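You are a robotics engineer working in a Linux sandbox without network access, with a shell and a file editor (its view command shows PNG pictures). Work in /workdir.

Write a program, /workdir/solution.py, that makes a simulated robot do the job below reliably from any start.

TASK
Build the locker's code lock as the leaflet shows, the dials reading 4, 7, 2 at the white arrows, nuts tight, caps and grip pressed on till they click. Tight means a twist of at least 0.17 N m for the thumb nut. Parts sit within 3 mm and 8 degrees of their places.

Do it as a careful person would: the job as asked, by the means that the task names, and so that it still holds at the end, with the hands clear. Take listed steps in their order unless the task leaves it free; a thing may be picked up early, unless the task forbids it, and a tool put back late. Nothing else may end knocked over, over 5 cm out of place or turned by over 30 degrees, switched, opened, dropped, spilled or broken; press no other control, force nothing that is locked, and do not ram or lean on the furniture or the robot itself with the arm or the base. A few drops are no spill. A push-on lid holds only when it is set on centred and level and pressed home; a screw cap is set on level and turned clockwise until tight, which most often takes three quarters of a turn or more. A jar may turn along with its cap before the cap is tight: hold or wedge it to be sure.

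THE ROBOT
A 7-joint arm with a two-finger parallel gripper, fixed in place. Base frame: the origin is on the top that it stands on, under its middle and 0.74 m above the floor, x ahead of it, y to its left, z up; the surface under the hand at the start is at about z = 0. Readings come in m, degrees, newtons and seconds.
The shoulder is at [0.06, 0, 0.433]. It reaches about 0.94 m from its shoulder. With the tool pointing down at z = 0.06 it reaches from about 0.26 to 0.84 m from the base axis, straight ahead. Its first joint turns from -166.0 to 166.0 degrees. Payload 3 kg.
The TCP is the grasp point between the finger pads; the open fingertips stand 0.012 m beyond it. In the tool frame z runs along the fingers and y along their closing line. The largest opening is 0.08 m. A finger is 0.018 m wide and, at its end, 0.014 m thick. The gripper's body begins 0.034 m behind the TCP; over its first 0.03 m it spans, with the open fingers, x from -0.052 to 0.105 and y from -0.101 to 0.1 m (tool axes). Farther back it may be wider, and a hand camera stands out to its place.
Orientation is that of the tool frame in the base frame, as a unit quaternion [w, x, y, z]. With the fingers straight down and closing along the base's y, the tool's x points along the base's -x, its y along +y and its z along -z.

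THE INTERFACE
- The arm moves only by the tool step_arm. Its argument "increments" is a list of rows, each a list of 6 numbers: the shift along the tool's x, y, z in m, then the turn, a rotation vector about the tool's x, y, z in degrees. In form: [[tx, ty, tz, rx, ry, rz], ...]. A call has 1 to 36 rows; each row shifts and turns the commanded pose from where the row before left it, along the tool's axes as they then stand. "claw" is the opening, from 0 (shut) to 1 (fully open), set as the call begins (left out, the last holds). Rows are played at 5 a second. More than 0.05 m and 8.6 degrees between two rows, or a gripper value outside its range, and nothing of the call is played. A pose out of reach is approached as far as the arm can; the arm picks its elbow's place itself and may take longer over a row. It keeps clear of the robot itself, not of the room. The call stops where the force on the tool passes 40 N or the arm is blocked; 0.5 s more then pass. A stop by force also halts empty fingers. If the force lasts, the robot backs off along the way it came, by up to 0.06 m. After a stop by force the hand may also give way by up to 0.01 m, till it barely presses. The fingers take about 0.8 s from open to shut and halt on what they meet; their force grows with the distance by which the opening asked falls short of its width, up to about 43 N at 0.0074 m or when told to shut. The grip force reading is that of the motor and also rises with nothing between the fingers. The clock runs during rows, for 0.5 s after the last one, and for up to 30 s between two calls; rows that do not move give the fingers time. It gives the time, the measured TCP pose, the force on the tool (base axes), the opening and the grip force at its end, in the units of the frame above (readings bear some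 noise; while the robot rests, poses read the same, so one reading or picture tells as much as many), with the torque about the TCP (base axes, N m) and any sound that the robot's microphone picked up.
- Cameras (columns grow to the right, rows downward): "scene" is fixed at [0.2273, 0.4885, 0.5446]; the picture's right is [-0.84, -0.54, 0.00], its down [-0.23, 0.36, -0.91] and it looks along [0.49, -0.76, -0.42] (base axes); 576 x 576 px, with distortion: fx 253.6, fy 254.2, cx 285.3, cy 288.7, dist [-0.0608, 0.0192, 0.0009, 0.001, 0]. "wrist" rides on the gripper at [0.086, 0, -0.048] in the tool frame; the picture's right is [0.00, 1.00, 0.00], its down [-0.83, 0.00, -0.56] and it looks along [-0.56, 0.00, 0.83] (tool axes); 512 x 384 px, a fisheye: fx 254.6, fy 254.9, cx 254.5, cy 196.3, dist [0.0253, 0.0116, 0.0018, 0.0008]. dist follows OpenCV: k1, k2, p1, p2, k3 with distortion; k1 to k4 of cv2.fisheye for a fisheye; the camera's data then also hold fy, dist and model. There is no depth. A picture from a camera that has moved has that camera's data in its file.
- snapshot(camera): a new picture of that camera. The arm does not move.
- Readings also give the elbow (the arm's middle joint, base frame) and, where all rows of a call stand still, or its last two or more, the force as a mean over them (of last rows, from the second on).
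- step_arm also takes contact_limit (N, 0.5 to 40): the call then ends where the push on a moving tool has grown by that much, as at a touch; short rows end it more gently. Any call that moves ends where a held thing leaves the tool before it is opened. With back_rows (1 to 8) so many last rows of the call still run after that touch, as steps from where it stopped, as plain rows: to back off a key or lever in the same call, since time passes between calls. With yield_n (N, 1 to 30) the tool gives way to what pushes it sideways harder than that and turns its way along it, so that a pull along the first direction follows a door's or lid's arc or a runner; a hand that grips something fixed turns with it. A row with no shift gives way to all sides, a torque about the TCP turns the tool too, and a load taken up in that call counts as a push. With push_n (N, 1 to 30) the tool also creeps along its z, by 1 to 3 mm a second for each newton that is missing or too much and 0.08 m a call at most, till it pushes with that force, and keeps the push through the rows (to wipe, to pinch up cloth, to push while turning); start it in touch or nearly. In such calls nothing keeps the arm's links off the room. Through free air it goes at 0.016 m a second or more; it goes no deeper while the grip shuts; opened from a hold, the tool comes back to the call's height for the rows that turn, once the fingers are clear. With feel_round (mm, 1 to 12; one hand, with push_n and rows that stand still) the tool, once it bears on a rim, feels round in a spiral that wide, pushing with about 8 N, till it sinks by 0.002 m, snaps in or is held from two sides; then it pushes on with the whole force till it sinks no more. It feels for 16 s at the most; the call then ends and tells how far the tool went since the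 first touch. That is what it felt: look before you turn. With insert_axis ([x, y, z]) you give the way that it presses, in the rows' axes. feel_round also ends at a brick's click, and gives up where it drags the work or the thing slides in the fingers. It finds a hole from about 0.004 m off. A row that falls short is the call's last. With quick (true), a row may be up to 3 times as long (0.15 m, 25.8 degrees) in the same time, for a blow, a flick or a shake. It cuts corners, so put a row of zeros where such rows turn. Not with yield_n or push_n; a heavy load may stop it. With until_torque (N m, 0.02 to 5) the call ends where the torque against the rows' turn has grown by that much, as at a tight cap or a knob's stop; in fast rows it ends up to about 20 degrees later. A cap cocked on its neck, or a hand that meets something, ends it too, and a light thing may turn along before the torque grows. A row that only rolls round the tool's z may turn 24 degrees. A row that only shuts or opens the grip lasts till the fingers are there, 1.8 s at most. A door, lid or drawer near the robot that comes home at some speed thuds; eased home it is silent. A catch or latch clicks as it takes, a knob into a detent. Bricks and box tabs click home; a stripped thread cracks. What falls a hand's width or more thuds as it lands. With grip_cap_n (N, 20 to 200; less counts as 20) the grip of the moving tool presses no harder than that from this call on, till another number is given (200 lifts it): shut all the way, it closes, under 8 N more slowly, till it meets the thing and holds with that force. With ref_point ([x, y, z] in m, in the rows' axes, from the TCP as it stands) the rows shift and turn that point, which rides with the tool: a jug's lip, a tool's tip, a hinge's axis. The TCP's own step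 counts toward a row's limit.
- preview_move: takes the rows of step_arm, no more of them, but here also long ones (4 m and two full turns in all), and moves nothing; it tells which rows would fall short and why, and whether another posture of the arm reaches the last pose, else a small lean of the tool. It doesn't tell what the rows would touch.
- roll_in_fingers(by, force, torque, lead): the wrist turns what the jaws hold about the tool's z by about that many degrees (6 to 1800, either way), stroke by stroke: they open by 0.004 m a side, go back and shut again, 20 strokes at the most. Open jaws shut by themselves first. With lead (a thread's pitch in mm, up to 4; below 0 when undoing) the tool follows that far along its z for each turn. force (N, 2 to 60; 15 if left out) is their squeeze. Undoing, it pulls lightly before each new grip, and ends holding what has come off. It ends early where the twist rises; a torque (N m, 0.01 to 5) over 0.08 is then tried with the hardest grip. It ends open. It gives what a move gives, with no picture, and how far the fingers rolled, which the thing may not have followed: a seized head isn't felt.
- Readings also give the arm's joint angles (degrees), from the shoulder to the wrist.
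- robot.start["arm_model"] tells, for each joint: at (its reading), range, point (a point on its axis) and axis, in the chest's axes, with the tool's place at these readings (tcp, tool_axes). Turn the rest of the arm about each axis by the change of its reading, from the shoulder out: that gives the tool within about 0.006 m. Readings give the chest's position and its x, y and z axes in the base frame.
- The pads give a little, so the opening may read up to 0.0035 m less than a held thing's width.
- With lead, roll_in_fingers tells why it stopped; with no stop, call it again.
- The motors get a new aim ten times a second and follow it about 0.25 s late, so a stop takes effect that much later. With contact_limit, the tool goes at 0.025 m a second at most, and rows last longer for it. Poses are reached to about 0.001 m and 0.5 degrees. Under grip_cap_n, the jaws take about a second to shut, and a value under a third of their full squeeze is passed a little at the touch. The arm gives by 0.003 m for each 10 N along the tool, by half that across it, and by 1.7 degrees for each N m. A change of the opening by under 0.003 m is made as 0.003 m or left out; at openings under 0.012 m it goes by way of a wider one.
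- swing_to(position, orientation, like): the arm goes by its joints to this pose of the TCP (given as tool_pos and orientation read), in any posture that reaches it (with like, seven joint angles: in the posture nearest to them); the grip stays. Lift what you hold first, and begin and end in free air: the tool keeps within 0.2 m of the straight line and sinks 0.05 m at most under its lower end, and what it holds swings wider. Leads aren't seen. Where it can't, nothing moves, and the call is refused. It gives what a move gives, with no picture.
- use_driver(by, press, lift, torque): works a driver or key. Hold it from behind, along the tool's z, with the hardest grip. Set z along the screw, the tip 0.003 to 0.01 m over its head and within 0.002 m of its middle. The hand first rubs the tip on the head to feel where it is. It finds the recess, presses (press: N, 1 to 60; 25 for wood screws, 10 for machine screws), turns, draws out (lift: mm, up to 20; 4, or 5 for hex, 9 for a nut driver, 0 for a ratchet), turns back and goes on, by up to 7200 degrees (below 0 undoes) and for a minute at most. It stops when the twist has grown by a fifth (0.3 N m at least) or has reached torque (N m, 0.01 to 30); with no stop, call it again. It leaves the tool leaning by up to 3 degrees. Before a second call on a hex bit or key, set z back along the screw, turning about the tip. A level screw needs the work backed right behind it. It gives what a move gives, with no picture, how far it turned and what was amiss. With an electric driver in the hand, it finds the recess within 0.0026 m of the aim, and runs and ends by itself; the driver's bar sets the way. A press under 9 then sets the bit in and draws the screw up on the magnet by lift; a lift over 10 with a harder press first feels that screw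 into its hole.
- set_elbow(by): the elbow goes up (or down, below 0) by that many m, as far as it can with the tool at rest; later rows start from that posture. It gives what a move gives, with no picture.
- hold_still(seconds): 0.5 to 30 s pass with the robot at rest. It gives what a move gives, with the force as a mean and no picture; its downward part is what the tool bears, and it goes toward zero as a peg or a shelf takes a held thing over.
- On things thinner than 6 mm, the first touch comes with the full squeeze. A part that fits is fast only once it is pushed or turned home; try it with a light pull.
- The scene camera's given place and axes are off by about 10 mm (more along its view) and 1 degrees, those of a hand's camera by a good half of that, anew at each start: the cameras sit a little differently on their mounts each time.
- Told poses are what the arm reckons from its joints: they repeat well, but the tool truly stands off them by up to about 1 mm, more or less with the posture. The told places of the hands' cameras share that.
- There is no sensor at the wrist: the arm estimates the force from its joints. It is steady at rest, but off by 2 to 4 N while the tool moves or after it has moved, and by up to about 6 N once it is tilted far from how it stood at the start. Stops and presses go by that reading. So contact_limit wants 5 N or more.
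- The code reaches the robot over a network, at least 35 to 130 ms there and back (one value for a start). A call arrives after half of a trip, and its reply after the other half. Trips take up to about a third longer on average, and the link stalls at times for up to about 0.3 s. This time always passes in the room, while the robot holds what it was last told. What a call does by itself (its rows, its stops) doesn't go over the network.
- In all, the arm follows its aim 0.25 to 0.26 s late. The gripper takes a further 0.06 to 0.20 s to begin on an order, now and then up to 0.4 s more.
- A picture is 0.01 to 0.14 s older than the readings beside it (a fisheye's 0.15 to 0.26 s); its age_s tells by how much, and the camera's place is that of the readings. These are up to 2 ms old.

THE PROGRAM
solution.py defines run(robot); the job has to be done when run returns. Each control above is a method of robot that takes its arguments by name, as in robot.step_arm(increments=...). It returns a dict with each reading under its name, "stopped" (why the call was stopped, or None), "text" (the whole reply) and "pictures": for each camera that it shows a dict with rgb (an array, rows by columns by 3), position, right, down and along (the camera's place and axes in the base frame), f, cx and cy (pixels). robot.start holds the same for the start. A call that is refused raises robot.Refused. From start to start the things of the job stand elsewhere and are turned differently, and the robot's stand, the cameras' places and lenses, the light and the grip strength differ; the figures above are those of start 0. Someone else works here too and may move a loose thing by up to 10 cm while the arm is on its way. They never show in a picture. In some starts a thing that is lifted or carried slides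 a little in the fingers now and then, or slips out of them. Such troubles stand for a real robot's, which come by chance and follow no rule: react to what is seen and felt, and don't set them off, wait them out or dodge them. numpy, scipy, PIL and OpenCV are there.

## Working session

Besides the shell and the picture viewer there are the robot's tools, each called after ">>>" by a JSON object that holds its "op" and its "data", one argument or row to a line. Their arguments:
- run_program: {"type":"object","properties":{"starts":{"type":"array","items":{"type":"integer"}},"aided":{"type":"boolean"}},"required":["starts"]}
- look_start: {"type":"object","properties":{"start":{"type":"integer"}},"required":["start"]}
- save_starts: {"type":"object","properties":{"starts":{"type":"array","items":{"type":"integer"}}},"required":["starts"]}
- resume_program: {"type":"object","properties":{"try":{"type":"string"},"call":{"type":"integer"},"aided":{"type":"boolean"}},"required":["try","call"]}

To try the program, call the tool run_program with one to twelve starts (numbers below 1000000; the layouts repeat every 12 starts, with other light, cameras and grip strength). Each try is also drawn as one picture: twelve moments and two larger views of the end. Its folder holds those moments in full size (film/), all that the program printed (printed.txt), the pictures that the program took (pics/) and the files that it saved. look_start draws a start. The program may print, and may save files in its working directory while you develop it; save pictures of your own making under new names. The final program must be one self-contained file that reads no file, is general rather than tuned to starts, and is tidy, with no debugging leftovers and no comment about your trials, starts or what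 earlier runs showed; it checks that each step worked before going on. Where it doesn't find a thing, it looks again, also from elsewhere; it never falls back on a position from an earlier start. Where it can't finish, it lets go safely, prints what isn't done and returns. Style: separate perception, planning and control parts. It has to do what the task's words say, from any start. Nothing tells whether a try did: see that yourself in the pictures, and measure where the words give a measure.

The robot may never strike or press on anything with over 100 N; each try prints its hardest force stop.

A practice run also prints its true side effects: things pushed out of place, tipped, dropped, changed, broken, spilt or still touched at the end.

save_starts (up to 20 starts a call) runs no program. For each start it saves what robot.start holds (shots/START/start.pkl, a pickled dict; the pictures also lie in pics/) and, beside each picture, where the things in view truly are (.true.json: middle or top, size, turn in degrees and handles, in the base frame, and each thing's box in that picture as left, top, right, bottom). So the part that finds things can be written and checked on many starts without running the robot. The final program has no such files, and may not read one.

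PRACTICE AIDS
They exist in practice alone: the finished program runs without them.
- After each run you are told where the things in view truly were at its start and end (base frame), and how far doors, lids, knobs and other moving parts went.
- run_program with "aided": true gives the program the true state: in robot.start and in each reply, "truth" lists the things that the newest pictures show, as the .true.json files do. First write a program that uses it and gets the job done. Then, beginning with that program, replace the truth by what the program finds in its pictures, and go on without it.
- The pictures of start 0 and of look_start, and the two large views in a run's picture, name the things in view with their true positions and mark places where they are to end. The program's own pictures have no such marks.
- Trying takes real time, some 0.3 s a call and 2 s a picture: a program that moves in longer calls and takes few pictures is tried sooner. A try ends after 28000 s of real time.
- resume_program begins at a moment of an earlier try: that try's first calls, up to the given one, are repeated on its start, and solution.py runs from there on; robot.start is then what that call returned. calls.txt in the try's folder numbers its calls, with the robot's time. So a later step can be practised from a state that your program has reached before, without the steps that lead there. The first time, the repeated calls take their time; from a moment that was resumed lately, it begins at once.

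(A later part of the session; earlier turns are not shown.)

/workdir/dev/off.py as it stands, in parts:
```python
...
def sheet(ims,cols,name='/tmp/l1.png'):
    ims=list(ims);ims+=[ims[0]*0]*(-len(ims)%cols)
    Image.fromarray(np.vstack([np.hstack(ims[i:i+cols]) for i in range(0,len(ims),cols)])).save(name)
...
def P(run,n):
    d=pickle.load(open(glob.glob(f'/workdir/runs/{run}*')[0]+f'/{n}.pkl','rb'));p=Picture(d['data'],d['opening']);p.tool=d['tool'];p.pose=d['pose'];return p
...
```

```bash
cd /workdir && cat src/c_perception.py
```

```text
# ============================================================================ perception

class Picture:
    """A picture, its lens, and the pose of its camera in the base frame."""

    def __init__(self, data, opening=None):
        self.data = data
        self.opening = opening
        self.told = shift(*(1000 * np.array(data['position'])))
        self.told[:3, :3] = Rotation.from_matrix(np.c_[data['right'], data['down'], data['along']]).as_matrix()
        self.pose = self.told
        self.tool = None
        self.image = cv2.GaussianBlur(np.float32(data['rgb']), (0, 0), 0.7)
        steps = length(self.image[:, 1:] - self.image[:, :-1], axis=2)
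        self.grain = max(float(np.median(steps)), 1.0)

    def project(self, points):
        """Pixels of points that are given in the camera's frame."""
        data, k = self.data, self.data['dist']
        x, y, z = np.moveaxis(points, -1, 0)
        if data['model'] == 'fisheye':
            across = np.maximum(np.hypot(x, y), 1e-9)
            angle = np.arctan2(across, z)
            scale = angle * np.polyval([*k[::-1], 1], angle ** 2) / across
            u, v = x * scale, y * scale
        else:
            x, y = x / np.maximum(z, 1e-3), y / np.maximum(z, 1e-3)
            r2 = np.minimum(x * x + y * y, 9)
            scale = np.polyval([k[4], k[1], k[0], 1], r2)
            u = x * scale + 2 * k[2] * x * y + k[3] * (r2 + 2 * x * x)
            v = y * scale + 2 * k[3] * x * y + k[2] * (r2 + 2 * y * y)
        return np.stack([data['f'] * u + data['cx'], data['fy'] * v + data['cy']], -1)

    def pixels(self, points):
        """Pixels of points that are given in the base frame."""
        return self.project(carry(inverse(self.pose), points))

    def covers(self, pixels):
        rows, columns = self.image.shape[:2]
        u, v = np.moveaxis(pixels, -1, 0)
        inside = (u > 3) & (u < columns - 4) & (v > 3) & (v < rows - 4)
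        if self.data['model'] == 'fisheye':
            inside &= (np.hypot(u - columns / 2, v - rows / 2) < 0.54 * columns) & (v < 0.93 * rows)
        return inside

    def sample(self, pixels):
        pixels = np.clip(pixels, -9, 9999).astype(np.float32)
        return cv2.remap(self.image, pixels[..., 0], pixels[..., 1], cv2.INTER_CUBIC, borderMode=cv2.BORDER_REPLICATE)

    def shows(self, points):
        """Which points of the base frame lie in the picture, clear of the fingers."""
        shown = self.covers(self.pixels(points))
        if self.tool is not None:
            in_tool = inverse(self.tool)
            shown &= ~finger_shape(self.opening).hides(carry(in_tool, self.eye), carry(in_tool, points), 1.5)
        return shown

    def colours(self, points):
        """The colours at those points of the base frame that show."""
        points = points[self.shows(points)]
        return self.sample(self.pixels(points)[None])[0] if len(points) else np.zeros((0, 3))

    def plan(self, frame, box, step):
        """The picture laid onto a box in the frame's x, y plane, and where that is valid."""
        x, y = np.meshgrid(np.arange(box[0], box[1], step), np.arange(box[2], box[3], step))
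        points = carry(frame, np.stack([x, y, np.zeros_like(x)], -1))
        return self.sample(self.pixels(points)), self.shows(points.reshape(-1, 3)).reshape(x.shape)

    def edge_near(self, pixels, normals, window):
        """How far along its normal the likeliest edge lies from each pixel, and how clear it is."""
        offsets = np.arange(-window - 0.75, window + 0.76, 0.25)
        probes = pixels[:, None] + offsets[None, :, None] * normals[:, None]
        sideways = np.c_[-normals[:, 1], normals[:, 0]][:, None]
        profile = sum(self.sample(probes + side * sideways) for side in (-1, 0, 1)) / 3
        slope = length(profile[:, 4:] - profile[:, :-4], axis=2)
        offsets = offsets[3:-3]
        before, middle, after = slope[:, :-2], slope[:, 1:-1], slope[:, 2:]
        merit = np.where((middle >= before) & (middle > after), np.sqrt(middle), 0) * np.exp(-(offsets / window) ** 2)
        best = np.arange(len(pixels)), merit.argmax(1)
        bend = np.minimum(before[best] - 2 * middle[best] + after[best], -1e-6)
        offset = offsets[best[1]] + 0.25 * np.clip(0.5 * (before[best] - after[best]) / bend, -1, 1)
        clarity = np.clip((middle[best] / self.grain - 1.2) / 3, 0, 1)
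        return offset, np.where(merit[best] > 0, clarity, 0)

    @property
    def eye(self):
        return self.pose[:3, 3]


class Sighting:
    """A shape in a picture; placing gives its pose in the camera's frame for the unknowns."""

    def __init__(self, picture, shape, placing, screens=()):
        self.picture, self.shape, self.placing = picture, shape, placing
        self.screens = [(other, inverse(pose) @ picture.pose) for other, pose in screens]

    def match(self, unknowns, window):
        """Pairs the shape's visible edge points with the edges in the picture."""
        pose = self.placing(unknowns)
        points, tangents = self.shape.edges(inverse(pose)[:3, 3])
        in_camera = carry(pose, points)
        pixels = self.picture.project(in_camera)
        along = self.picture.project(carry(pose, points + 0.1 * tangents)) - pixels
        seen = self.picture.covers(pixels) & (length(along, axis=1) > 0.01)
        for other, camera in self.screens:
            seen &= ~other.hides(camera[:3, 3], carry(camera, in_camera), 0.6)
        self.points = points[seen]
        self.normals = np.c_[-along[seen, 1], along[seen, 0]] / length(along[seen], axis=1)[:, None]
        offsets, self.clarity = np.zeros((2, 0))
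        if seen.any():
            offsets, self.clarity = self.picture.edge_near(pixels[seen], self.normals, window)
        self.found = pixels[seen] + offsets[:, None] * self.normals

    def misses(self, unknowns):
        pixels = self.picture.project(carry(self.placing(unknowns), self.points))
        return ((pixels - self.found) * self.normals).sum(1)

    def quality(self, unknowns):
        """The share of the visible edges that the picture bears out."""
        self.match(unknowns, 2.0)
        return float((self.clarity * np.exp(-self.misses(unknowns) ** 2 / 1.2)).sum() / max(len(self.points), 25))


def align(sightings, spreads, windows):
    """The unknowns, expected near zero within their spreads, that lay the shapes on their edges."""
    spreads = np.array(spreads, float)
    unknowns = np.zeros(len(spreads))
    for window in windows:
        for sighting in sightings:
            sighting.match(unknowns, window)

        def misses(values):
            return np.concatenate([sighting.misses(values) for sighting in sightings])

        now = misses(unknowns)
        slopes = np.stack([(misses(unknowns + nudge) - now) * 1e3 for nudge in np.eye(len(spreads)) * 1e-3], 1)
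        trust = np.concatenate([sighting.clarity for sighting in sightings])
        step = np.zeros(len(spreads))
        for _ in range(8):
            weights = trust / (1 + ((now + slopes @ step) / max(0.45, window / 4)) ** 2)
            step = np.linalg.solve(slopes.T @ (slopes * weights[:, None]) + np.diag(spreads ** -2),
                                   -slopes.T @ (weights * now) - unknowns / spreads ** 2)
        unknowns = unknowns + step
    return unknowns


def finger_screen(picture):
    return [(finger_shape(picture.opening), picture.tool)]


def refine(picture, shape, pose, spreads, windows=(4, 3, 2, 1.5, 1.5), screens=(), pivot=None):
    """Fits a shape's pose to a wrist picture; spreads go with the axes of the pivot's frame."""
    pivot = pose if pivot is None else pivot
    seen_pivot, in_pivot = inverse(picture.pose) @ pivot, inverse(pivot) @ pose
    sighting = Sighting(picture, shape, lambda values: seen_pivot @ twist(values) @ in_pivot,
                        finger_screen(picture) + list(screens))
    unknowns = align([sighting], spreads, windows)
    return pivot @ twist(unknowns) @ in_pivot, sighting.quality(unknowns)


def edge_quality(picture, shape, pose, screens=()):
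    seen = inverse(picture.pose) @ pose
    return Sighting(picture, shape, lambda _: seen, finger_screen(picture) + list(screens)).quality(None)


def correlate(image, kernel):
    return cv2.filter2D(image, -1, np.float32(kernel), borderType=cv2.BORDER_CONSTANT)


def peaks(scores, count, spacing, least):
    """Rows and columns of the highest scores that stand apart."""
    scores = scores.copy()
    for _ in range(count):
        row, column = np.unravel_index(scores.argmax(), scores.shape)
        if scores[row, column] < least:
            return
        yield row, column
        cv2.circle(scores, (int(column), int(row)), int(spacing), -1.0, -1)


def search_outline(picture, points, tangents, frame, box, step, yaws, count, least):
    """Poses in the frame's plane at which a flat outline matches the picture's edges."""
    reach = int(length(points[:, :2], axis=1).max() / step) + 2
    image, valid = picture.plan(frame, np.array(box) + reach * step * np.array([-1, 1, -1, 1]), step)
    image = cv2.GaussianBlur(image, (0, 0), 0.7)
    dx, dy = (cv2.Sobel(image, -1, *order, scale=1 / 8) for order in ((1, 0), (0, 1)))
    norm = valid / ((dx * dx + dy * dy).sum(2) + (2.0 * picture.grain) ** 2)
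    fields = np.float32((dx * dx - dy * dy).sum(2) * norm), np.float32(2 * (dx * dy).sum(2) * norm)
    scores = []
    for yaw in yaws:
        cells = tuple(np.rint(carry(turn(z=yaw), points)[:, 1::-1] / step).astype(int).T + reach)
        doubled = 2 * (np.arctan2(tangents[:, 1], tangents[:, 0]) + np.radians(yaw + 90))
        score = 0
        for field, weights in zip(fields, (np.cos(doubled), np.sin(doubled))):
            kernel = np.zeros((2 * reach + 1,) * 2)
            np.add.at(kernel, cells, weights / len(points))
            score = score + correlate(field, kernel)[reach:-reach, reach:-reach]
        scores.append(score)
    scores = np.array(scores)
    return [frame @ shift(box[0] + column * step, box[2] + row * step) @ turn(z=yaws[scores[:, row, column].argmax()])
            for row, column in peaks(scores.max(0), count, 12 / step, least)]


def spot_door(picture, box):
    """The likeliest pose of the door in a box of the base frame, by its teal plate, with a score."""
    step, reach = 4.0, 44
    image, valid = picture.plan(shift(z=28), box, step)
    red, green, blue = np.moveaxis(image, -1, 0)
    teal = np.float32(np.clip(((green + blue) / 2 - red) / (image.mean(2) + 10) * 4 - 0.4, 0, 1) * valid)
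    x, y = np.meshgrid(*[np.arange(-reach, reach + 1) * step] * 2)
    best = (-1.0, None)
    for yaw in range(0, 360, 5):
        u, v, _ = np.moveaxis(carry(turn(z=-yaw), np.stack([x, y, 0 * x], -1)), -1, 0)
        plate, around = (abs(u) < 130) & (abs(v) < 75), (abs(u) < 150) & (abs(v) < 95)
        grey = ((abs(u) < 108) & (abs(v + 7) < 30)) | ((abs(u) < 45) & (abs(v - 50) < 9))
        areas = plate & ~grey, grey, around & ~plate
        scores = correlate(teal, sum(weight * area / area.sum() for weight, area in zip((1, -0.4, -0.8), areas)))
        row, column = np.unravel_index(scores.argmax(), scores.shape)
        if scores[row, column] > best[0]:
            best = scores[row, column], shift(box[0] + column * step, box[2] + row * step, 12) @ turn(z=yaw)
    return best[1], float(best[0])


def calibrate(pictures, door, mount):
    """The door's pose and the camera's pose in the tool's frame, from views of door and fingers."""
    def mount_at(values):
        return mount @ twist(values[:6])

    def door_at(values):
        return door @ twist([*values[6:9], 0, 0, values[9]])

    for windows, with_fingers in (((14, 11, 9, 7, 5, 4, 3), False), ((6, 5, 4, 3), True), ((3, 2, 1.5, 1.5), True)):
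        sightings = []
        for picture in pictures:
            picture.pose = picture.tool @ mount
            sightings.append(Sighting(picture, DOOR.shape,
                                      lambda values, tool=picture.tool: inverse(tool @ mount_at(values)) @ door_at(values),
                                      finger_screen(picture)))
        fingers = [Sighting(picture, finger_shape(picture.opening), lambda values: inverse(mount_at(values)))
                   for picture in pictures if with_fingers]
        unknowns = align(sightings + fingers, [5, 5, 5, 1, 1, 1, 10, 10, 5, 3], windows)
        quality = np.median([sighting.quality(unknowns) for sighting in sightings])
        door, mount = door_at(unknowns), mount_at(unknowns)
    return door, mount, quality


def dial_face(step):
    """A drawing of the dial's digits, ink as one, as seen from above with y along the rows."""
    size = int(44 / step)
    face = np.zeros((size, size), np.float32)
    for digit in range(10):
        glyph = np.zeros((90, 80), np.uint8)
        cv2.putText(glyph, str(digit), (10, 75), cv2.FONT_HERSHEY_SIMPLEX, 2.6, 255, 9)
        left, top, width, height = cv2.boundingRect(glyph)
        scale = 7.7 / height
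        to_dial = turn(z=36 * digit) @ shift(y=-15.6) @ np.diag([scale * 0.92, -scale, 1, 1])
        to_face = shift(22 / step, 22 / step) @ np.diag([1 / step, 1 / step, 1, 1]) @ to_dial
        warp = (to_face @ shift(-left - width / 2, -top - height / 2))[:2, [0, 1, 3]]
        face += cv2.warpAffine(cv2.GaussianBlur(np.float32(glyph) / 255, (0, 0), 4), warp, (size, size))
    return face


def read_dial(picture, pose, screens=()):
    """The dial's pose turned to match its digits, and by how much that beats any other reading."""
    step, radii = 0.25, np.arange(11.5, 20, 0.5)
    points = np.stack([circle(radius, DIAL.face, 360) for radius in radii])
    cells = np.float32((points[..., :2] + 22) / step)
    model = cv2.remap(dial_face(step), cells[..., 0], cells[..., 1], cv2.INTER_LINEAR)
    points = carry(pose, points.reshape(-1, 3))
    shown = picture.shows(points)
    for shape, at in screens:
        shown &= ~shape.hides(carry(inverse(at), picture.eye), carry(inverse(at), points), 0.5)
    shown = shown.reshape(model.shape)
    light = picture.sample(picture.pixels(points).reshape(*model.shape, 2)).mean(2)
    nearby = cv2.blur(np.tile(light * shown, 3), (45, 99)) / (cv2.blur(np.tile(1.0 * shown, 3), (45, 99)) + 1e-6)
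    ink = (1 - light / np.maximum(nearby[:, 360:720], 1)) * shown
    ink -= (ink.sum(1) / np.maximum(shown.sum(1), 1))[:, None] * shown
    model -= model.mean(1, keepdims=True)
    scores = np.fft.irfft(np.fft.rfft(ink) * np.conj(np.fft.rfft(model))).sum(0)
    scores /= length(ink) * length(model) * np.sqrt(shown.mean()) + 1e-6
    best = int(scores.argmax())
    return pose @ turn(z=best), scores[best] - scores[abs(wrap(np.arange(360) - best)) > 18].max()


def find_notch(picture, pose, screens=()):
    """The wheel's pose turned to match its notch, and by how much that beats any other turn."""
    notch = Shape(0.8).outline([(-4.1, -16.5), (-4.1, -10), (4.1, -10), (4.1, -16.5)], 7).barrel(7, 7, 33)
    notch.points, notch.tangents, notch.faces, notch.sharp = (
        values[notch.sharp & (notch.points[:, 2] < 8)] for values in (notch.points, notch.tangents, notch.faces, notch.sharp))
    yaws = np.arange(0, 360, 3)
    scores = np.array([edge_quality(picture, notch, pose @ turn(z=yaw), screens) for yaw in yaws])
    best = yaws[scores.argmax()]
    return pose @ turn(z=best), scores.max() - scores[abs(wrap(yaws - best)) > 40].max()
```

```bash
cd /workdir && cat src/d_planning.py src/e_arm.py
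```

```text
# ============================================================================ planning

SHOULDER = np.array([60.0, 0.0, 433.0])
WRIST_BEHIND, WRIST_ASIDE = 207.0, 88.0
STRETCH_RANGE = (218.0, 716.0)
HEADING_RANGE = (-108.0, 198.0)
CAMERA_AT = (86.0, 0.0, -48.0)
PLINTH = Shape().block(-250, 145, -145, 228, 0, 105)
LEAFLET_SIDE = Shape().block(-900, 900, 0, 300, -500, 0)
LEAFLET_SIDE_AT = shift(y=BOARD[3] + 33) @ turn(x=65)
JAW_GAP = 5.0


def tool_pose(place, heading, lean=0.0):
    """The tool with its camera looking along the heading, leaning so that the camera rises."""
    return shift(*place) @ turn(z=heading) @ turn(y=lean) @ np.diag([-1.0, 1.0, -1.0, 1.0])


def at_height(tool, height):
    return shift(z=height - tool[2, 3]) @ tool


def lean_of(tool):
    return 180 - tilt_of(tool)


def viewpoint(target, heading, lean, height, slant):
    """The tool's pose from which the camera sees the target from a height, slant off the vertical."""
    eye = carry(shift(*target) @ turn(z=heading), (-height * np.tan(np.radians(slant)), 0, height))
    return tool_pose(eye - carry(tool_pose((0, 0, 0), heading, lean), CAMERA_AT), heading, lean)


def bearing_of(place):
    return np.degrees(np.arctan2(place[1] - SHOULDER[1], place[0] - SHOULDER[0]))


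def distance_out(place):
    return length(place[:2] - SHOULDER[:2])


def heading_of(tool):
    """The tool's heading, counted in the turn that the last joint allows there."""
    middle = bearing_of(tool[:3, 3]) + np.mean(HEADING_RANGE)
    return middle + wrap(np.degrees(np.arctan2(-tool[0, 1], tool[1, 1])) - middle)


def ease_of(tool):
    """One well within the arm's reach and the last joint's range, below zero outside them."""
    flange = carry(tool, (0, 0, -WRIST_BEHIND)) - SHOULDER
    along = flange @ tool[:3, 2]
    stretch = np.hypot(along, np.sqrt(flange @ flange - along ** 2) - WRIST_ASIDE)
    heading = heading_of(tool) - bearing_of(tool[:3, 3])
    return min(1.0, (STRETCH_RANGE[1] - stretch) / 25, (stretch - STRETCH_RANGE[0]) / 40,
               (heading - HEADING_RANGE[0]) / 25, (HEADING_RANGE[1] - heading) / 15,
               (distance_out(tool[:3, 3]) - (165 if heading > 150 else 212)) / 20)


def path(corners, stride, swing=8.0):
    """Tool poses along straight lines through the corners, without the first."""
    poses = []
    for ends in zip(corners[:-1], corners[1:]):
        places = np.array([tool[:3, 3] for tool in ends])
        headings = np.array([heading_of(tool) for tool in ends])
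        leans = np.array([untwist(inverse(tool_pose(tool[:3, 3], heading)) @ tool)[3:]
                          for tool, heading in zip(ends, headings)])
        angle = np.hypot(headings[1] - headings[0], length(leans[1] - leans[0]))
        count = max(1, int(np.ceil(max(length(places[1] - places[0]) / stride, angle / swing))))
        for share in np.arange(1, count + 1) / count:
            mix = np.array([1 - share, share])
            poses.append(tool_pose(mix @ places, mix @ headings) @ turn(*(mix @ leans)))
    return poses


def upper_hull(heights):
    """The indices of the corners of a string that is drawn tight over the heights."""
    corners = [0]
    while corners[-1] < len(heights) - 1:
        ahead = np.arange(corners[-1] + 1, len(heights))
        slopes = (heights[ahead] - heights[corners[-1]]) / (ahead - corners[-1])
        corners.append(ahead[np.flatnonzero(slopes > slopes.max() - 1e-6)[-1]])
    return corners


def holds(kind, leans):
    """The tool's poses, in a part's frame, in which it can hold the part."""
    for lean, place, heading in itertools.product(leans, kind.grasp_at, kind.headings or (0,)):
        sine, cosine = np.sin(np.radians(lean)), np.cos(np.radians(lean))
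        height = kind.tips + FINGER_TIP * cosine + FINGER_HALF_WIDTH * abs(sine)
        yield shift(*place) @ turn(z=heading) @ tool_pose((7 * sine, 0, height), 0, lean)


def alike(kind, pose):
    """The poses in which a part lies just as it does in this one."""
    return [pose @ turn(z=yaw) for yaw in (range(0, 360, 15) if kind.round else (0,))]


def best_first(rated):
    return [item for merit, item in sorted(rated, key=lambda pair: -pair[0]) if np.isfinite(merit)]


class Bench:
    """What is known of the work place: the door, the parts built onto it and the loose ones."""

    def __init__(self, door):
        self.board = door
        self.door = Part(DOOR, door)
        self.built = []
        self.loose = []

    def things(self, skip=None):
        return [thing for thing in (self.door, *self.built, *self.loose) if thing is not skip]

    def screens(self, skip=None):
        return [(thing.kind.shape, thing.pose) for thing in self.things(skip)]

    def tops(self, skip=None):
        return np.vstack([carry(thing.pose, thing.kind.tops) for thing in self.things(skip)])

    def merit(self, tool, hand, tops):
        """How good a pose is for the hand among the things' tops; minus infinity if it won't do."""
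        ease = ease_of(tool)
        if ease < 0:
            return -np.inf
        corners = carry(tool, hand.corners())
        near = tops[(length(tops[:, :2] - tool[:2, 3], axis=1) < 150) & (tops[:, 2] > corners[:, 2].min() - 12)]
        gap = min(hand.distance(carry(inverse(tool), near)).min(initial=12), PLINTH.distance(corners).min(),
                  LEAFLET_SIDE.distance(carry(inverse(self.board @ LEAFLET_SIDE_AT), corners)).min())
        return ease + gap / 6 if gap > 0.3 else -np.inf

    def grasps(self, part, goal, heading, leans=(0,)):
        """Pairs of tool poses that take the part up and set it at the goal, the best first."""
        hand, tops = hand_shape(part.kind.width + 2 * JAW_GAP), self.tops(part)

        def options(pose, hold, lift):
            tools = [turned @ hold for turned in alike(part.kind, pose)]
            return [(self.merit(tool, hand, tops) - abs(heading_of(tool) - heading) / 900, tool)
                    for tool in tools if ease_of(shift(z=lift) @ tool) >= 0]

        plans = []
        for hold in holds(part.kind, leans):
            endings = [(0, None)] if goal is None else options(goal, hold, 30)
            ending, down = max(endings, key=lambda pair: pair[0], default=(-np.inf, None))
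            if np.isfinite(ending):
                plans += [(merit + ending - lean_of(hold) / 40, (up, down)) for merit, up in options(part.pose, hold, 20)]
        return best_first(plans)

    def views(self, target, height, slants, heading):
        """Tool poses from which to look at the target; the first slant and the heading are preferred."""
        hand, tops, rated = hand_shape(FULL_OPENING), self.tops(), []
        for slant, lean, swing in itertools.product(slants, (0, 15, 30, 40), range(-180, 180, 20)):
            tool = viewpoint(target, heading + swing, lean, height + 0.6 * lean, slant - 0.6 * lean)
            rated.append((self.merit(tool, hand, tops) - (lean + slant) / 30 - abs(swing) / 200, tool))
        return best_first(rated)

    def route(self, start, goal, load=None):
        """The corners of a low way over all things; load holds a carried part's points in the tool's frame."""
        line = [start, *path([start, goal], 15.0)]
        tops = self.tops()
        body = hand_shape(FULL_OPENING).corners()
        body = body[body[:, 2] <= -34]
        tips = [(x, y, FINGER_TIP) for x in (-9, 9) for y in (-55, 55)]
        heights = []
        for tool in line:
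            apart = length(tops[:, :2] - tool[:2, 3], axis=1)
            needs = [tool[2, 3]]
            for points in (body, tips) if load is None else (body, tips, load):
                offsets = carry(tool, points) - tool[:3, 3]
                under = tops[apart < length(offsets[:, :2], axis=1).max() + 12, 2]
                needs.append(under.max(initial=self.board[2, 3]) + 8 - offsets[:, 2].min())
            heights.append(max(needs))
        return [at_height(line[index], heights[index]) for index in upper_hull(np.array(heights))] + [goal]
# ============================================================================ control

class Arm:
    """Moves the tool through poses and keeps the latest readings."""

    def __init__(self, robot):
        self.robot = robot
        self.note(robot.start)

    def note(self, reply):
        w, x, y, z = reply['orientation']
        self.pose = shift(*(1000 * np.array(reply['tool_pos'])))
        self.pose[:3, :3] = Rotation.from_quat([x, y, z, w]).as_matrix()
        self.force = np.array(reply['wrist_force'], float)
        self.elbow = 1000 * np.array(reply['elbow'])
        self.opening = 1000 * reply['opening']
        self.stopped = reply['stopped']
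        self.text = reply['text']
        self.reply = reply

    def rows(self, poses):
        """The increments that lead from the tool's pose through the poses."""
        steps = [untwist(inverse(before) @ after) for before, after in zip([self.pose, *poses], poses)]
        return [[*(step[:3] / 1000).tolist(), *step[3:].tolist()] for step in steps]

    def follow(self, poses, **options):
        """Plays the poses, one a row. Tells whether the arm went through without a stop."""
        for first in range(0, len(poses), 36):
            self.note(self.robot.step_arm(increments=self.rows(poses[first:first + 36]), **options))
            if self.stopped:
                return False
        return True

    def move(self, *goals, stride=35.0, rest=1, **options):
        """Goes through the goals in straight lines, by at most stride a row."""
        return self.follow(path([self.pose, *goals], stride) + [goals[-1]] * rest, **options)

    def jaws(self, opening, **options):
        self.follow([self.pose] * 5, claw=min(opening / FULL_OPENING, 1.0), **options)
```

```bash
cd /workdir && cat dev/p1.py; cat dev/x6.py; cat dev/off.py
```

```text
import pickle
def dump(name, p):
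    pickle.dump({'data': p.data, 'opening': p.opening, 'tool': p.tool, 'pose': p.pose}, open(name + '.pkl', 'wb'))
def fmt(v): return ' '.join('%.2f' % x for x in np.ravel(v))

class Eyes:
    def __init__(self, robot, arm):
        self.robot, self.arm = robot, arm
        self.mounts = []
        self.correction = np.eye(4)

    def look(self, name=None):
        picture = Picture(self.robot.snapshot(camera='wrist')['pictures']['wrist'], self.arm.opening)
        self.mounts.append(inverse(self.arm.pose) @ picture.told)
        picture.tool = picture.told @ inverse(np.mean(self.mounts, 0))
        picture.pose = picture.told @ self.correction
        if name: dump(name, picture)
        return picture

    def calibrate(self, pictures, door):
        told = np.mean(self.mounts, 0)
        mount = told @ self.correction
        for picture in pictures:
            picture.tool = picture.told @ inverse(told)
        door, mount, quality = calibrate(pictures, door, mount)
        self.correction = inverse(told) @ mount
        return door, quality


class X:
    def __init__(s, robot):
        s.robot = robot; s.arm = Arm(robot); s.eyes = Eyes(robot, s.arm)
    def save(s):
        pickle.dump((s.eyes.mounts, s.eyes.correction, s.bench.door.pose, [(p.kind.name, p.pose) for p in s.bench.loose], [(p.kind.name, p.pose) for p in s.bench.built]), open('state%d.pkl' % len(s.bench.built), 'wb'))
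        print('SAVED', len(s.bench.built), 't', s.arm.reply['time'])
    def load(s, f):
        s.eyes.mounts, s.eyes.correction, door, loose, built = pickle.load(open(f, 'rb'))
        K = {k.name: k for k in KINDS}
        s.bench = Bench(door); s.bench.loose = [Part(K[n], T) for n, T in loose]; s.bench.built = [Part(K[n], T) for n, T in built]
    def travel(s, goal, load=None, rest=4, **kw):
        a = s.arm
        a.move(*s.bench.route(a.pose, goal, load), rest=rest, **kw)
        s.show('  travel', goal, True)
        w = carry(a.pose, (0, 0, -207)) - SHOULDER; e = a.elbow - SHOULDER
        off = (w[0] * e[1] - w[1] * e[0]) / length(w[:2])
        if abs(off) > 80: print('  ELBOW', round(off), a.reply['joint angles'])
    def show(s, t, goal, only_bad=False):
        a = s.arm
        e = a.pose[:3, 3] - goal[:3, 3]
        if not only_bad or length(e) > 1.3 or a.stopped:
            print(t, 'err', fmt(e), 'F', fmt(a.force), 'op %.1f' % a.opening, (a.stopped or '')[:40])
    def find_door(s):
        a = s.arm
        door, score = spot_door(Picture(s.robot.start['pictures']['scene']), (100, 900, -700, 700))
        a.move(at_height(a.pose, 340), at_height(viewpoint(door[:3, 3], bearing_of(door[:3, 3]) + 45, 15, 300, 5), 340))
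        p = s.eyes.look('high')
        door, score = spot_door(p, (door[0, 3] - 250, door[0, 3] + 250, door[1, 3] - 250, door[1, 3] + 250))
        fits = [refine(p, DOOR.shape, door @ turn(z=f), (15, 15, 3, .5, .5, 4), (9, 7, 5, 4, 3, 2, 1.5)) for f in (0, 180)]
        print('flip', [round(f[1], 2) for f in fits])
        T = max(fits, key=lambda f: f[1])[0]
        door = shift(T[0, 3], T[1, 3], 12) @ turn(z=yaw_of(T))
        s.bench = Bench(door)
        views = [s.bench.views(carry(door, (x, 0, 20)), 170, (22, 35), yaw_of(door) + h)[0] for x, h in ((-100, 90), (100, 90), (0, 180), (100, 270), (-100, 270), (0, 0))]
        views = sorted(views, key=heading_of)
        pics = []
        for i, v in enumerate(views):
            s.travel(v); pics.append(s.eyes.look('cal%d' % i))
        door, q = s.eyes.calibrate(pics, door)
        print('door', fmt(door[:3, 3]), fmt(yaw_of(door)), 'q', fmt(q), len(pics), 'corr', fmt(untwist(s.eyes.correction)))
        s.bench = Bench(door)
    def survey(s):
        b = s.bench
        for i, x in enumerate((-270, 0, 270)):
            s.travel(b.views(carry(b.board, (x, 30, 0)), 270, (15, 30, 40), heading_of(s.arm.pose))[0])
            s.eyes.look('survey%d' % i)
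        lay = [(BOLT, -315, 120, 6, 0), (COVER, 260, 155, 8, 0), (WHEEL, -190, -40, 0, 50), (WHEEL, -190, 30, 0, -35), (WHEEL, -190, 100, 0, 100),
               (DIAL, 190, 60, 0, 20), (DIAL, 260, 60, 0, -80), (DIAL, 330, 60, 0, 130), (CAP, 190, -15, 0, 0), (CAP, 250, -15, 0, 0), (CAP, 310, -15, 0, 0),
               (NUT, -270, 40, 0, 0), (NUT, -335, 40, 0, 0), (GRIP, -270, -30, 0, 0)]
        b.loose = [Part(k, b.board @ shift(x, y, z) @ turn(z=yaw)) for k, x, y, z, yaw in lay]
    def inspect(s, part, heading):
        b = s.bench
        s.travel(b.views(part.place, 130 + (30 if part.kind.radius > 50 else 0), (14, 25), heading)[0], claw=1.0)
        p = s.eyes.look('inspect%d' % len(b.built))
        T, q = refine(p, part.kind.shape, part.pose, (3, 3, .7, .01, .01, .001 if part.kind.round else 3), (6, 4, 3, 2, 1.5, 1.5), b.screens(part))
        print(' inspect', part.kind.name, fmt(untwist(inverse(part.pose) @ T)[[0, 1, 2, 5]]), 'q %.2f' % q)
        part.pose = T
    def lower(s, goal, above, limit=6, **kw):
        a = s.arm
        a.move(shift(z=above + 4) @ goal, stride=10)
        a.move(shift(z=above) @ goal, stride=2.5)
        s.show('   above', shift(z=above) @ goal)
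        ok = a.move(goal, stride=3, contact_limit=limit, **kw)
        s.show('   down', goal)
        return ok
    def grasp(s, part, tool):
        a = s.arm; k = part.kind
        s.travel(shift(z=k.height - k.tips + 10) @ tool, rest=0, claw=(k.width + 2 * JAW_GAP) / 80)
        s.lower(tool, k.height - k.tips + 2)
        a.jaws(0)
        s.show('   shut', tool); 
        held = inverse(a.pose) @ part.pose
        p = s.eyes.look('held%d' % len(s.bench.built))
        s.in_hand(p, part, held)
        s.bench.loose.remove(part)
        return held
    def in_hand(s, p, part, held):
        T, q = refine(p, part.kind.shape, p.tool @ held, (.5, .3, .8, .3, 2, .001 if part.kind.round else 2), pivot=p.tool)
        print('   in hand', fmt(untwist(inverse(p.tool) @ T @ inverse(held))), 'q %.2f' % q)
        return inverse(p.tool) @ T
    def release(s, kind):
        a = s.arm
        a.jaws(kind.width + 8)
        a.move(shift(z=25) @ a.pose, stride=8, rest=0)
    def fetch(s, part, spot):
        a = s.arm; b = s.bench
        up, _ = b.grasps(part, None, heading_of(a.pose), (0, 10, 20, 30, 40))[0]
        held = s.grasp(part, up)
        tool = spot @ inverse(held)
        s.travel(shift(z=12) @ tool, carry(held, part.kind.tops * (1, 1, 0)))
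        s.lower(shift(z=-2) @ tool, 5)
        s.release(part.kind)
        part.pose = spot; b.loose.append(part)
    def take(s, kind, seat):
        a = s.arm; b = s.bench
        part = min((p for p in b.loose if p.kind is kind), key=lambda p: length(p.place[:2] - SHOULDER[:2]))
        goal = b.door.pose @ seat
        plans = b.grasps(part, goal, heading_of(a.pose))
        if not plans:
            s.inspect(part, bearing_of(part.place) + 170)
            spot = b.board @ (shift(0, 135, 0) if kind.radius > 50 else shift(0, -105, 0))
            s.fetch(part, spot @ (turn(z=0) if not kind.round else inverse(turn(z=yaw_of(spot) - yaw_of(part.pose) + 20))))
            plans = b.grasps(part, goal, heading_of(a.pose))
        s.inspect(part, heading_of(plans[0][0]))
        up, down = b.grasps(part, goal, heading_of(a.pose))[0]
        held = s.grasp(part, up)
        return part, held, goal, down
    def hover(s, kind, seat, entry):
        a = s.arm; b = s.bench
        part, held, goal, down = s.take(kind, seat)
        rise = entry - seat[2, 3]
        s.travel(shift(z=rise + 14) @ down, carry(held, kind.tops * (1, 1, 0)))
        p = s.eyes.look('hover%d' % len(b.built))
        seen = s.in_hand(p, part, held)
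        door, q = refine(p, DOOR.shape, b.door.pose, (2, 2, 1.5, .2, .2, .4), (7, 5, 4, 3, 2, 1.5, 1.5), screens=b.screens(b.door) + [(kind.shape, p.tool @ held)], pivot=goal)
        print('   door', fmt(untwist(inverse(goal) @ door @ seat)), 'q %.2f' % q, 'heading', round(wrap(heading_of(down) - yaw_of(door))))
        goal = door @ seat
        yaw = 0 if kind.round else wrap(yaw_of(goal) - yaw_of(down @ seen))
        tool = tool_pose((0, 0, 0), heading_of(down) + yaw)
        tool = shift(*(goal[:3, 3] - (tool @ seen)[:3, 3])) @ tool
        part.pose = goal
        return part, tool, rise
    def check(s, part, name):
        b = s.bench
        s.travel(b.views(part.place, 150, (20,), heading_of(s.arm.pose))[0], claw=1.0)
        p = s.eyes.look(name)
        T, q = refine(p, part.kind.shape, part.pose, (2, 2, 2, 1, 1, .001 if part.kind.round else 3), screens=b.screens(part))
        print(' check', fmt(untwist(inverse(part.pose) @ T)), 'q %.2f' % q)
    def put(s, kind, seat, entry):
        part, tool, rise = s.hover(kind, seat, entry)
        s.lower(shift(z=-2) @ tool, rise + 4)
        s.release(kind)
        s.bench.built.append(part)
        s.check(part, 'check%d' % len(s.bench.built))
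        s.save()


def sounds(a): return [l for l in a.text.split('\n') if l.split(':')[0] not in ('time','tool_pos','orientation','wrist_force','mean force','torque','opening','gripper_force','joint angles','elbow','chest position','chest axes',"joints allow a turn about the tool's z of")]
def run(robot):
    x = X(robot); a = x.arm
    x.load('/workdir/runs/011_start10/state5.pkl'); b = x.bench
    b.loose = [p for p in b.loose if p.kind is not NUT]
    b.built.append(Part(NUT, b.door.pose @ shift(*STUDS[0], 37.5)))
    for pin, digit in zip(PINS, CODE):
        part, tool, rise = x.hover(DIAL, shift(*pin, 37.5) @ turn(z=-36 * digit), 50)
        x.lower(shift(z=-2) @ tool, rise + 4)
        x.release(DIAL); b.built.append(part); x.check(part, 'check%d' % len(b.built))
    x.save()
    for i, pin in enumerate(PINS):
        part, tool, rise = x.hover(CAP, shift(*pin, 50), 60)
        x.lower(shift(z=-2) @ tool, rise + 4)
        if i == 0:
            for k in range(16):
                a.note(robot.step_arm(increments=[[0, 0, 0.001, 0, 0, 0], [0] * 6]))
                print(k, 'z %.1f' % (a.pose[2, 3] - tool[2, 3]), fmt(a.force), a.opening, sounds(a))
                if a.force[2] > 33: break
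        else:
            a.note(robot.step_arm(increments=[[0] * 6] * 12, push_n=(15, 30)[i - 1]))
            print('push z %.1f' % (a.pose[2, 3] - tool[2, 3]), fmt(a.force), a.opening, sounds(a))
        x.eyes.look('cap%d' % i)
        x.release(CAP); b.built.append(part); x.check(part, 'check%d' % len(b.built))
    x.save()
import glob,pickle,sys,time,json
from PIL import Image
for f in sorted(glob.glob('/workdir/src/[a-z]_*.py')): exec(compile(open(f).read(),f,'exec'))
M0=shift(86,0,-47.15);M0[:3,:3]=Rotation.from_matrix([[0,-.8268,-.5625],[1,0,0],[0,-.5625,.8268]]).as_matrix()
def wp(data,opening=80,mount=None):
    p=Picture(data,opening);p.tool=p.told@inverse(M0);p.pose=p.tool@(M0 if mount is None else mount);return p
def L(run,n,mount=None):
    d=pickle.load(open(f'/workdir/runs/{run}/{n}.pkl','rb'));return wp(d['r']['pictures']['wrist'],d['last']['opening']*1000,mount)
def draw(p,items,scale=3,at=None,size=(400,300)):
    if at is not None:
        c=p.pixels(np.array(at,float));M=np.array([[scale,0,size[0]/2-c[0]*scale],[0,scale,size[1]/2-c[1]*scale]])
    else: M=np.array([[scale,0,0],[0,scale,0.]]);size=tuple(int(v*scale) for v in p.image.shape[1::-1])
    im=cv2.warpAffine(p.data['rgb'],M,tuple(size),flags=cv2.INTER_CUBIC)
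    for sh,T in items:
        P,_=sh.edges(carry(inverse(T),p.eye));uv=p.pixels(carry(T,P))
        for u in uv@M[:,:2].T+M[:,2]:
            if np.all(np.abs(u)<1e4):cv2.circle(im,(int(u[0]*16),int(u[1]*16)),11,(255,0,255),-1,cv2.LINE_AA,4)
    return im
def sheet(ims,cols,name='/tmp/l1.png'):
    ims=list(ims);ims+=[ims[0]*0]*(-len(ims)%cols)
    Image.fromarray(np.vstack([np.hstack(ims[i:i+cols]) for i in range(0,len(ims),cols)])).save(name)
np.set_printoptions(precision=2,suppress=True,linewidth=160)
def P(run,n):
    d=pickle.load(open(glob.glob(f'/workdir/runs/{run}*')[0]+f'/{n}.pkl','rb'));p=Picture(d['data'],d['opening']);p.tool=d['tool'];p.pose=d['pose'];return p
def S(run,n):
    return pickle.load(open(glob.glob(f'/workdir/runs/{run}*')[0]+f'/state{n}.pkl','rb'))
```

View /workdir/start0/pics/000_scene.png

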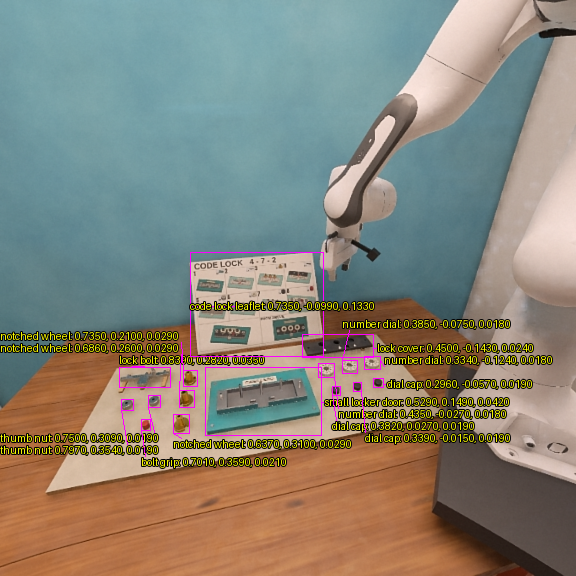

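```bash
cd /workdir && ls runs runs/011_start10 shots | head -120; cat > /tmp/a.py <<'E'
exec(open('/workdir/dev/off.py').read())
ims=[P('011',n).data['rgb'] for n in ('high','survey0','survey1','survey2')]
sheet(ims,2)
E
python3 /tmp/a.py; cat shots/0/pics/*scene.true.json | head -c 2500
```

```text
runs:
002_start1
003_start5
004_start5
005_start5
006_start5
007_start5
008_start5
009_start8
010_start10
011_start10
012_start10
013_start10
014_start10
015_start10
016_start10
017_start10

runs/011_start10:
cal0.pkl
cal1.pkl
cal2.pkl
cal3.pkl
cal4.pkl
cal5.pkl
calls.txt
check1.pkl
check2.pkl
check3.pkl
check4.pkl
check5.pkl
film
film.png
held0.pkl
held1.pkl
held2.pkl
held3.pkl
held4.pkl
high.pkl
hover0.pkl
hover1.pkl
hover2.pkl
hover3.pkl
hover4.pkl
inspect0.pkl
inspect1.pkl
inspect2.pkl
inspect3.pkl
inspect4.pkl
pics
printed.txt
solution.py
state0.pkl
state1.pkl
state2.pkl
state3.pkl
state4.pkl
state5.pkl
survey0.pkl
survey1.pkl
survey2.pkl

shots:
0
1
10
11
2
3
4
5
6
7
8
9
{"time_s": 0.0, "things": [{"name": "small locker door", "centre": [0.529, 0.149, 0.042], "size": [0.26, 0.15, 0.06], "yaw": -136.0, "tilt": 0, "foot_top_z": [0.012, 0.072], "box": [205, 367, 321, 435]}, {"name": "lock bolt", "centre": [0.839, 0.282, 0.035], "size": [0.132, 0.048, 0.033], "yaw": -136.0, "tilt": 0, "foot_top_z": [0.018, 0.051], "box": [119, 367, 170, 387]}, {"name": "lock cover", "centre": [0.45, -0.143, 0.024], "size": [0.216, 0.058, 0.008], "yaw": -136.0, "tilt": 0, "foot_top_z": [0.02, 0.028], "box": [302, 334, 373, 357]}, {"name": "notched wheel", "centre": [0.637, 0.31, 0.029], "size": [0.034, 0.033, 0.033], "yaw": -86.0, "tilt": 0, "foot_top_z": [0.012, 0.045], "box": [173, 414, 189, 433]}, {"name": "number dial", "centre": [0.435, -0.027, 0.018], "size": [0.042, 0.04, 0.012], "yaw":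 -116.0, "tilt": 0, "foot_top_z": [0.012, 0.024], "box": [318, 363, 334, 377]}, {"name": "notched wheel", "centre": [0.686, 0.26, 0.029], "size": [0.034, 0.033, 0.033], "yaw": -171.0, "tilt": 0, "foot_top_z": [0.012, 0.045], "box": [179, 390, 194, 407]}, {"name": "number dial", "centre": [0.385, -0.075, 0.018], "size": [0.042, 0.04, 0.012], "yaw": 144.0, "tilt": 0, "foot_top_z": [0.012, 0.024], "box": [342, 360, 357, 373]}, {"name": "notched wheel", "centre": [0.735, 0.21, 0.029], "size": [0.034, 0.033, 0.033], "yaw": -36.0, "tilt": 0, "foot_top_z": [0.012, 0.045], "box": [183, 370, 197, 386]}, {"name": "number dial", "centre": [0.334, -0.124, 0.018], "size": [0.042, 0.04, 0.012], "yaw": -6.0, "tilt": 0, "foot_top_z": [0.012, 0.024], "box": [364, 356, 380, 369]}, {"name": "dial cap", "centre": [0.382, 0.027, 0.019], "size": [0.021, 0.021, 0.013], "yaw": -136.0, "tilt": 0, "foot_top_z": [0.012, 0.025], "box": [332, 386, 340, 395]}, {"name": "dial cap", "centre": [0.339, -0.015, 0.019], "size": [0.021, 0.021, 0.013], "yaw": -136.0, "tilt": 0, "foot_top_z": [0.012, 0.025], "box": [353, 382, 361, 391]}, {"name": "dial cap", "centre": [0.296, -0.057, 0.019], "size": [0.021, 0.021, 0.013], "yaw": -136.0, "tilt": 0, "foot_top_z": [0.012, 0.025], "box": [373, 378, 383, 387]}, {"name": "thumb nut", "centre": [0.75, 0.309, 0.019], "size": [0.024, 0.023, 0.013], "yaw": -136.0, "tilt": 0, "foot_top_z": [0.012, 0.025], "box": [148, 395, 160, 407]}, {"name": "thumb nut", "centre": [0.797, 0.354, 0.019], "size": [0.024, 0.023, 0.013], "yaw": -136.0, "tilt": 0, "foot_top_z": [0.012, 0.025], "box": [121, 399, 133, 410]}, {"name": "bolt grip", "centre": [0.701, 0.359, 0.021
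```

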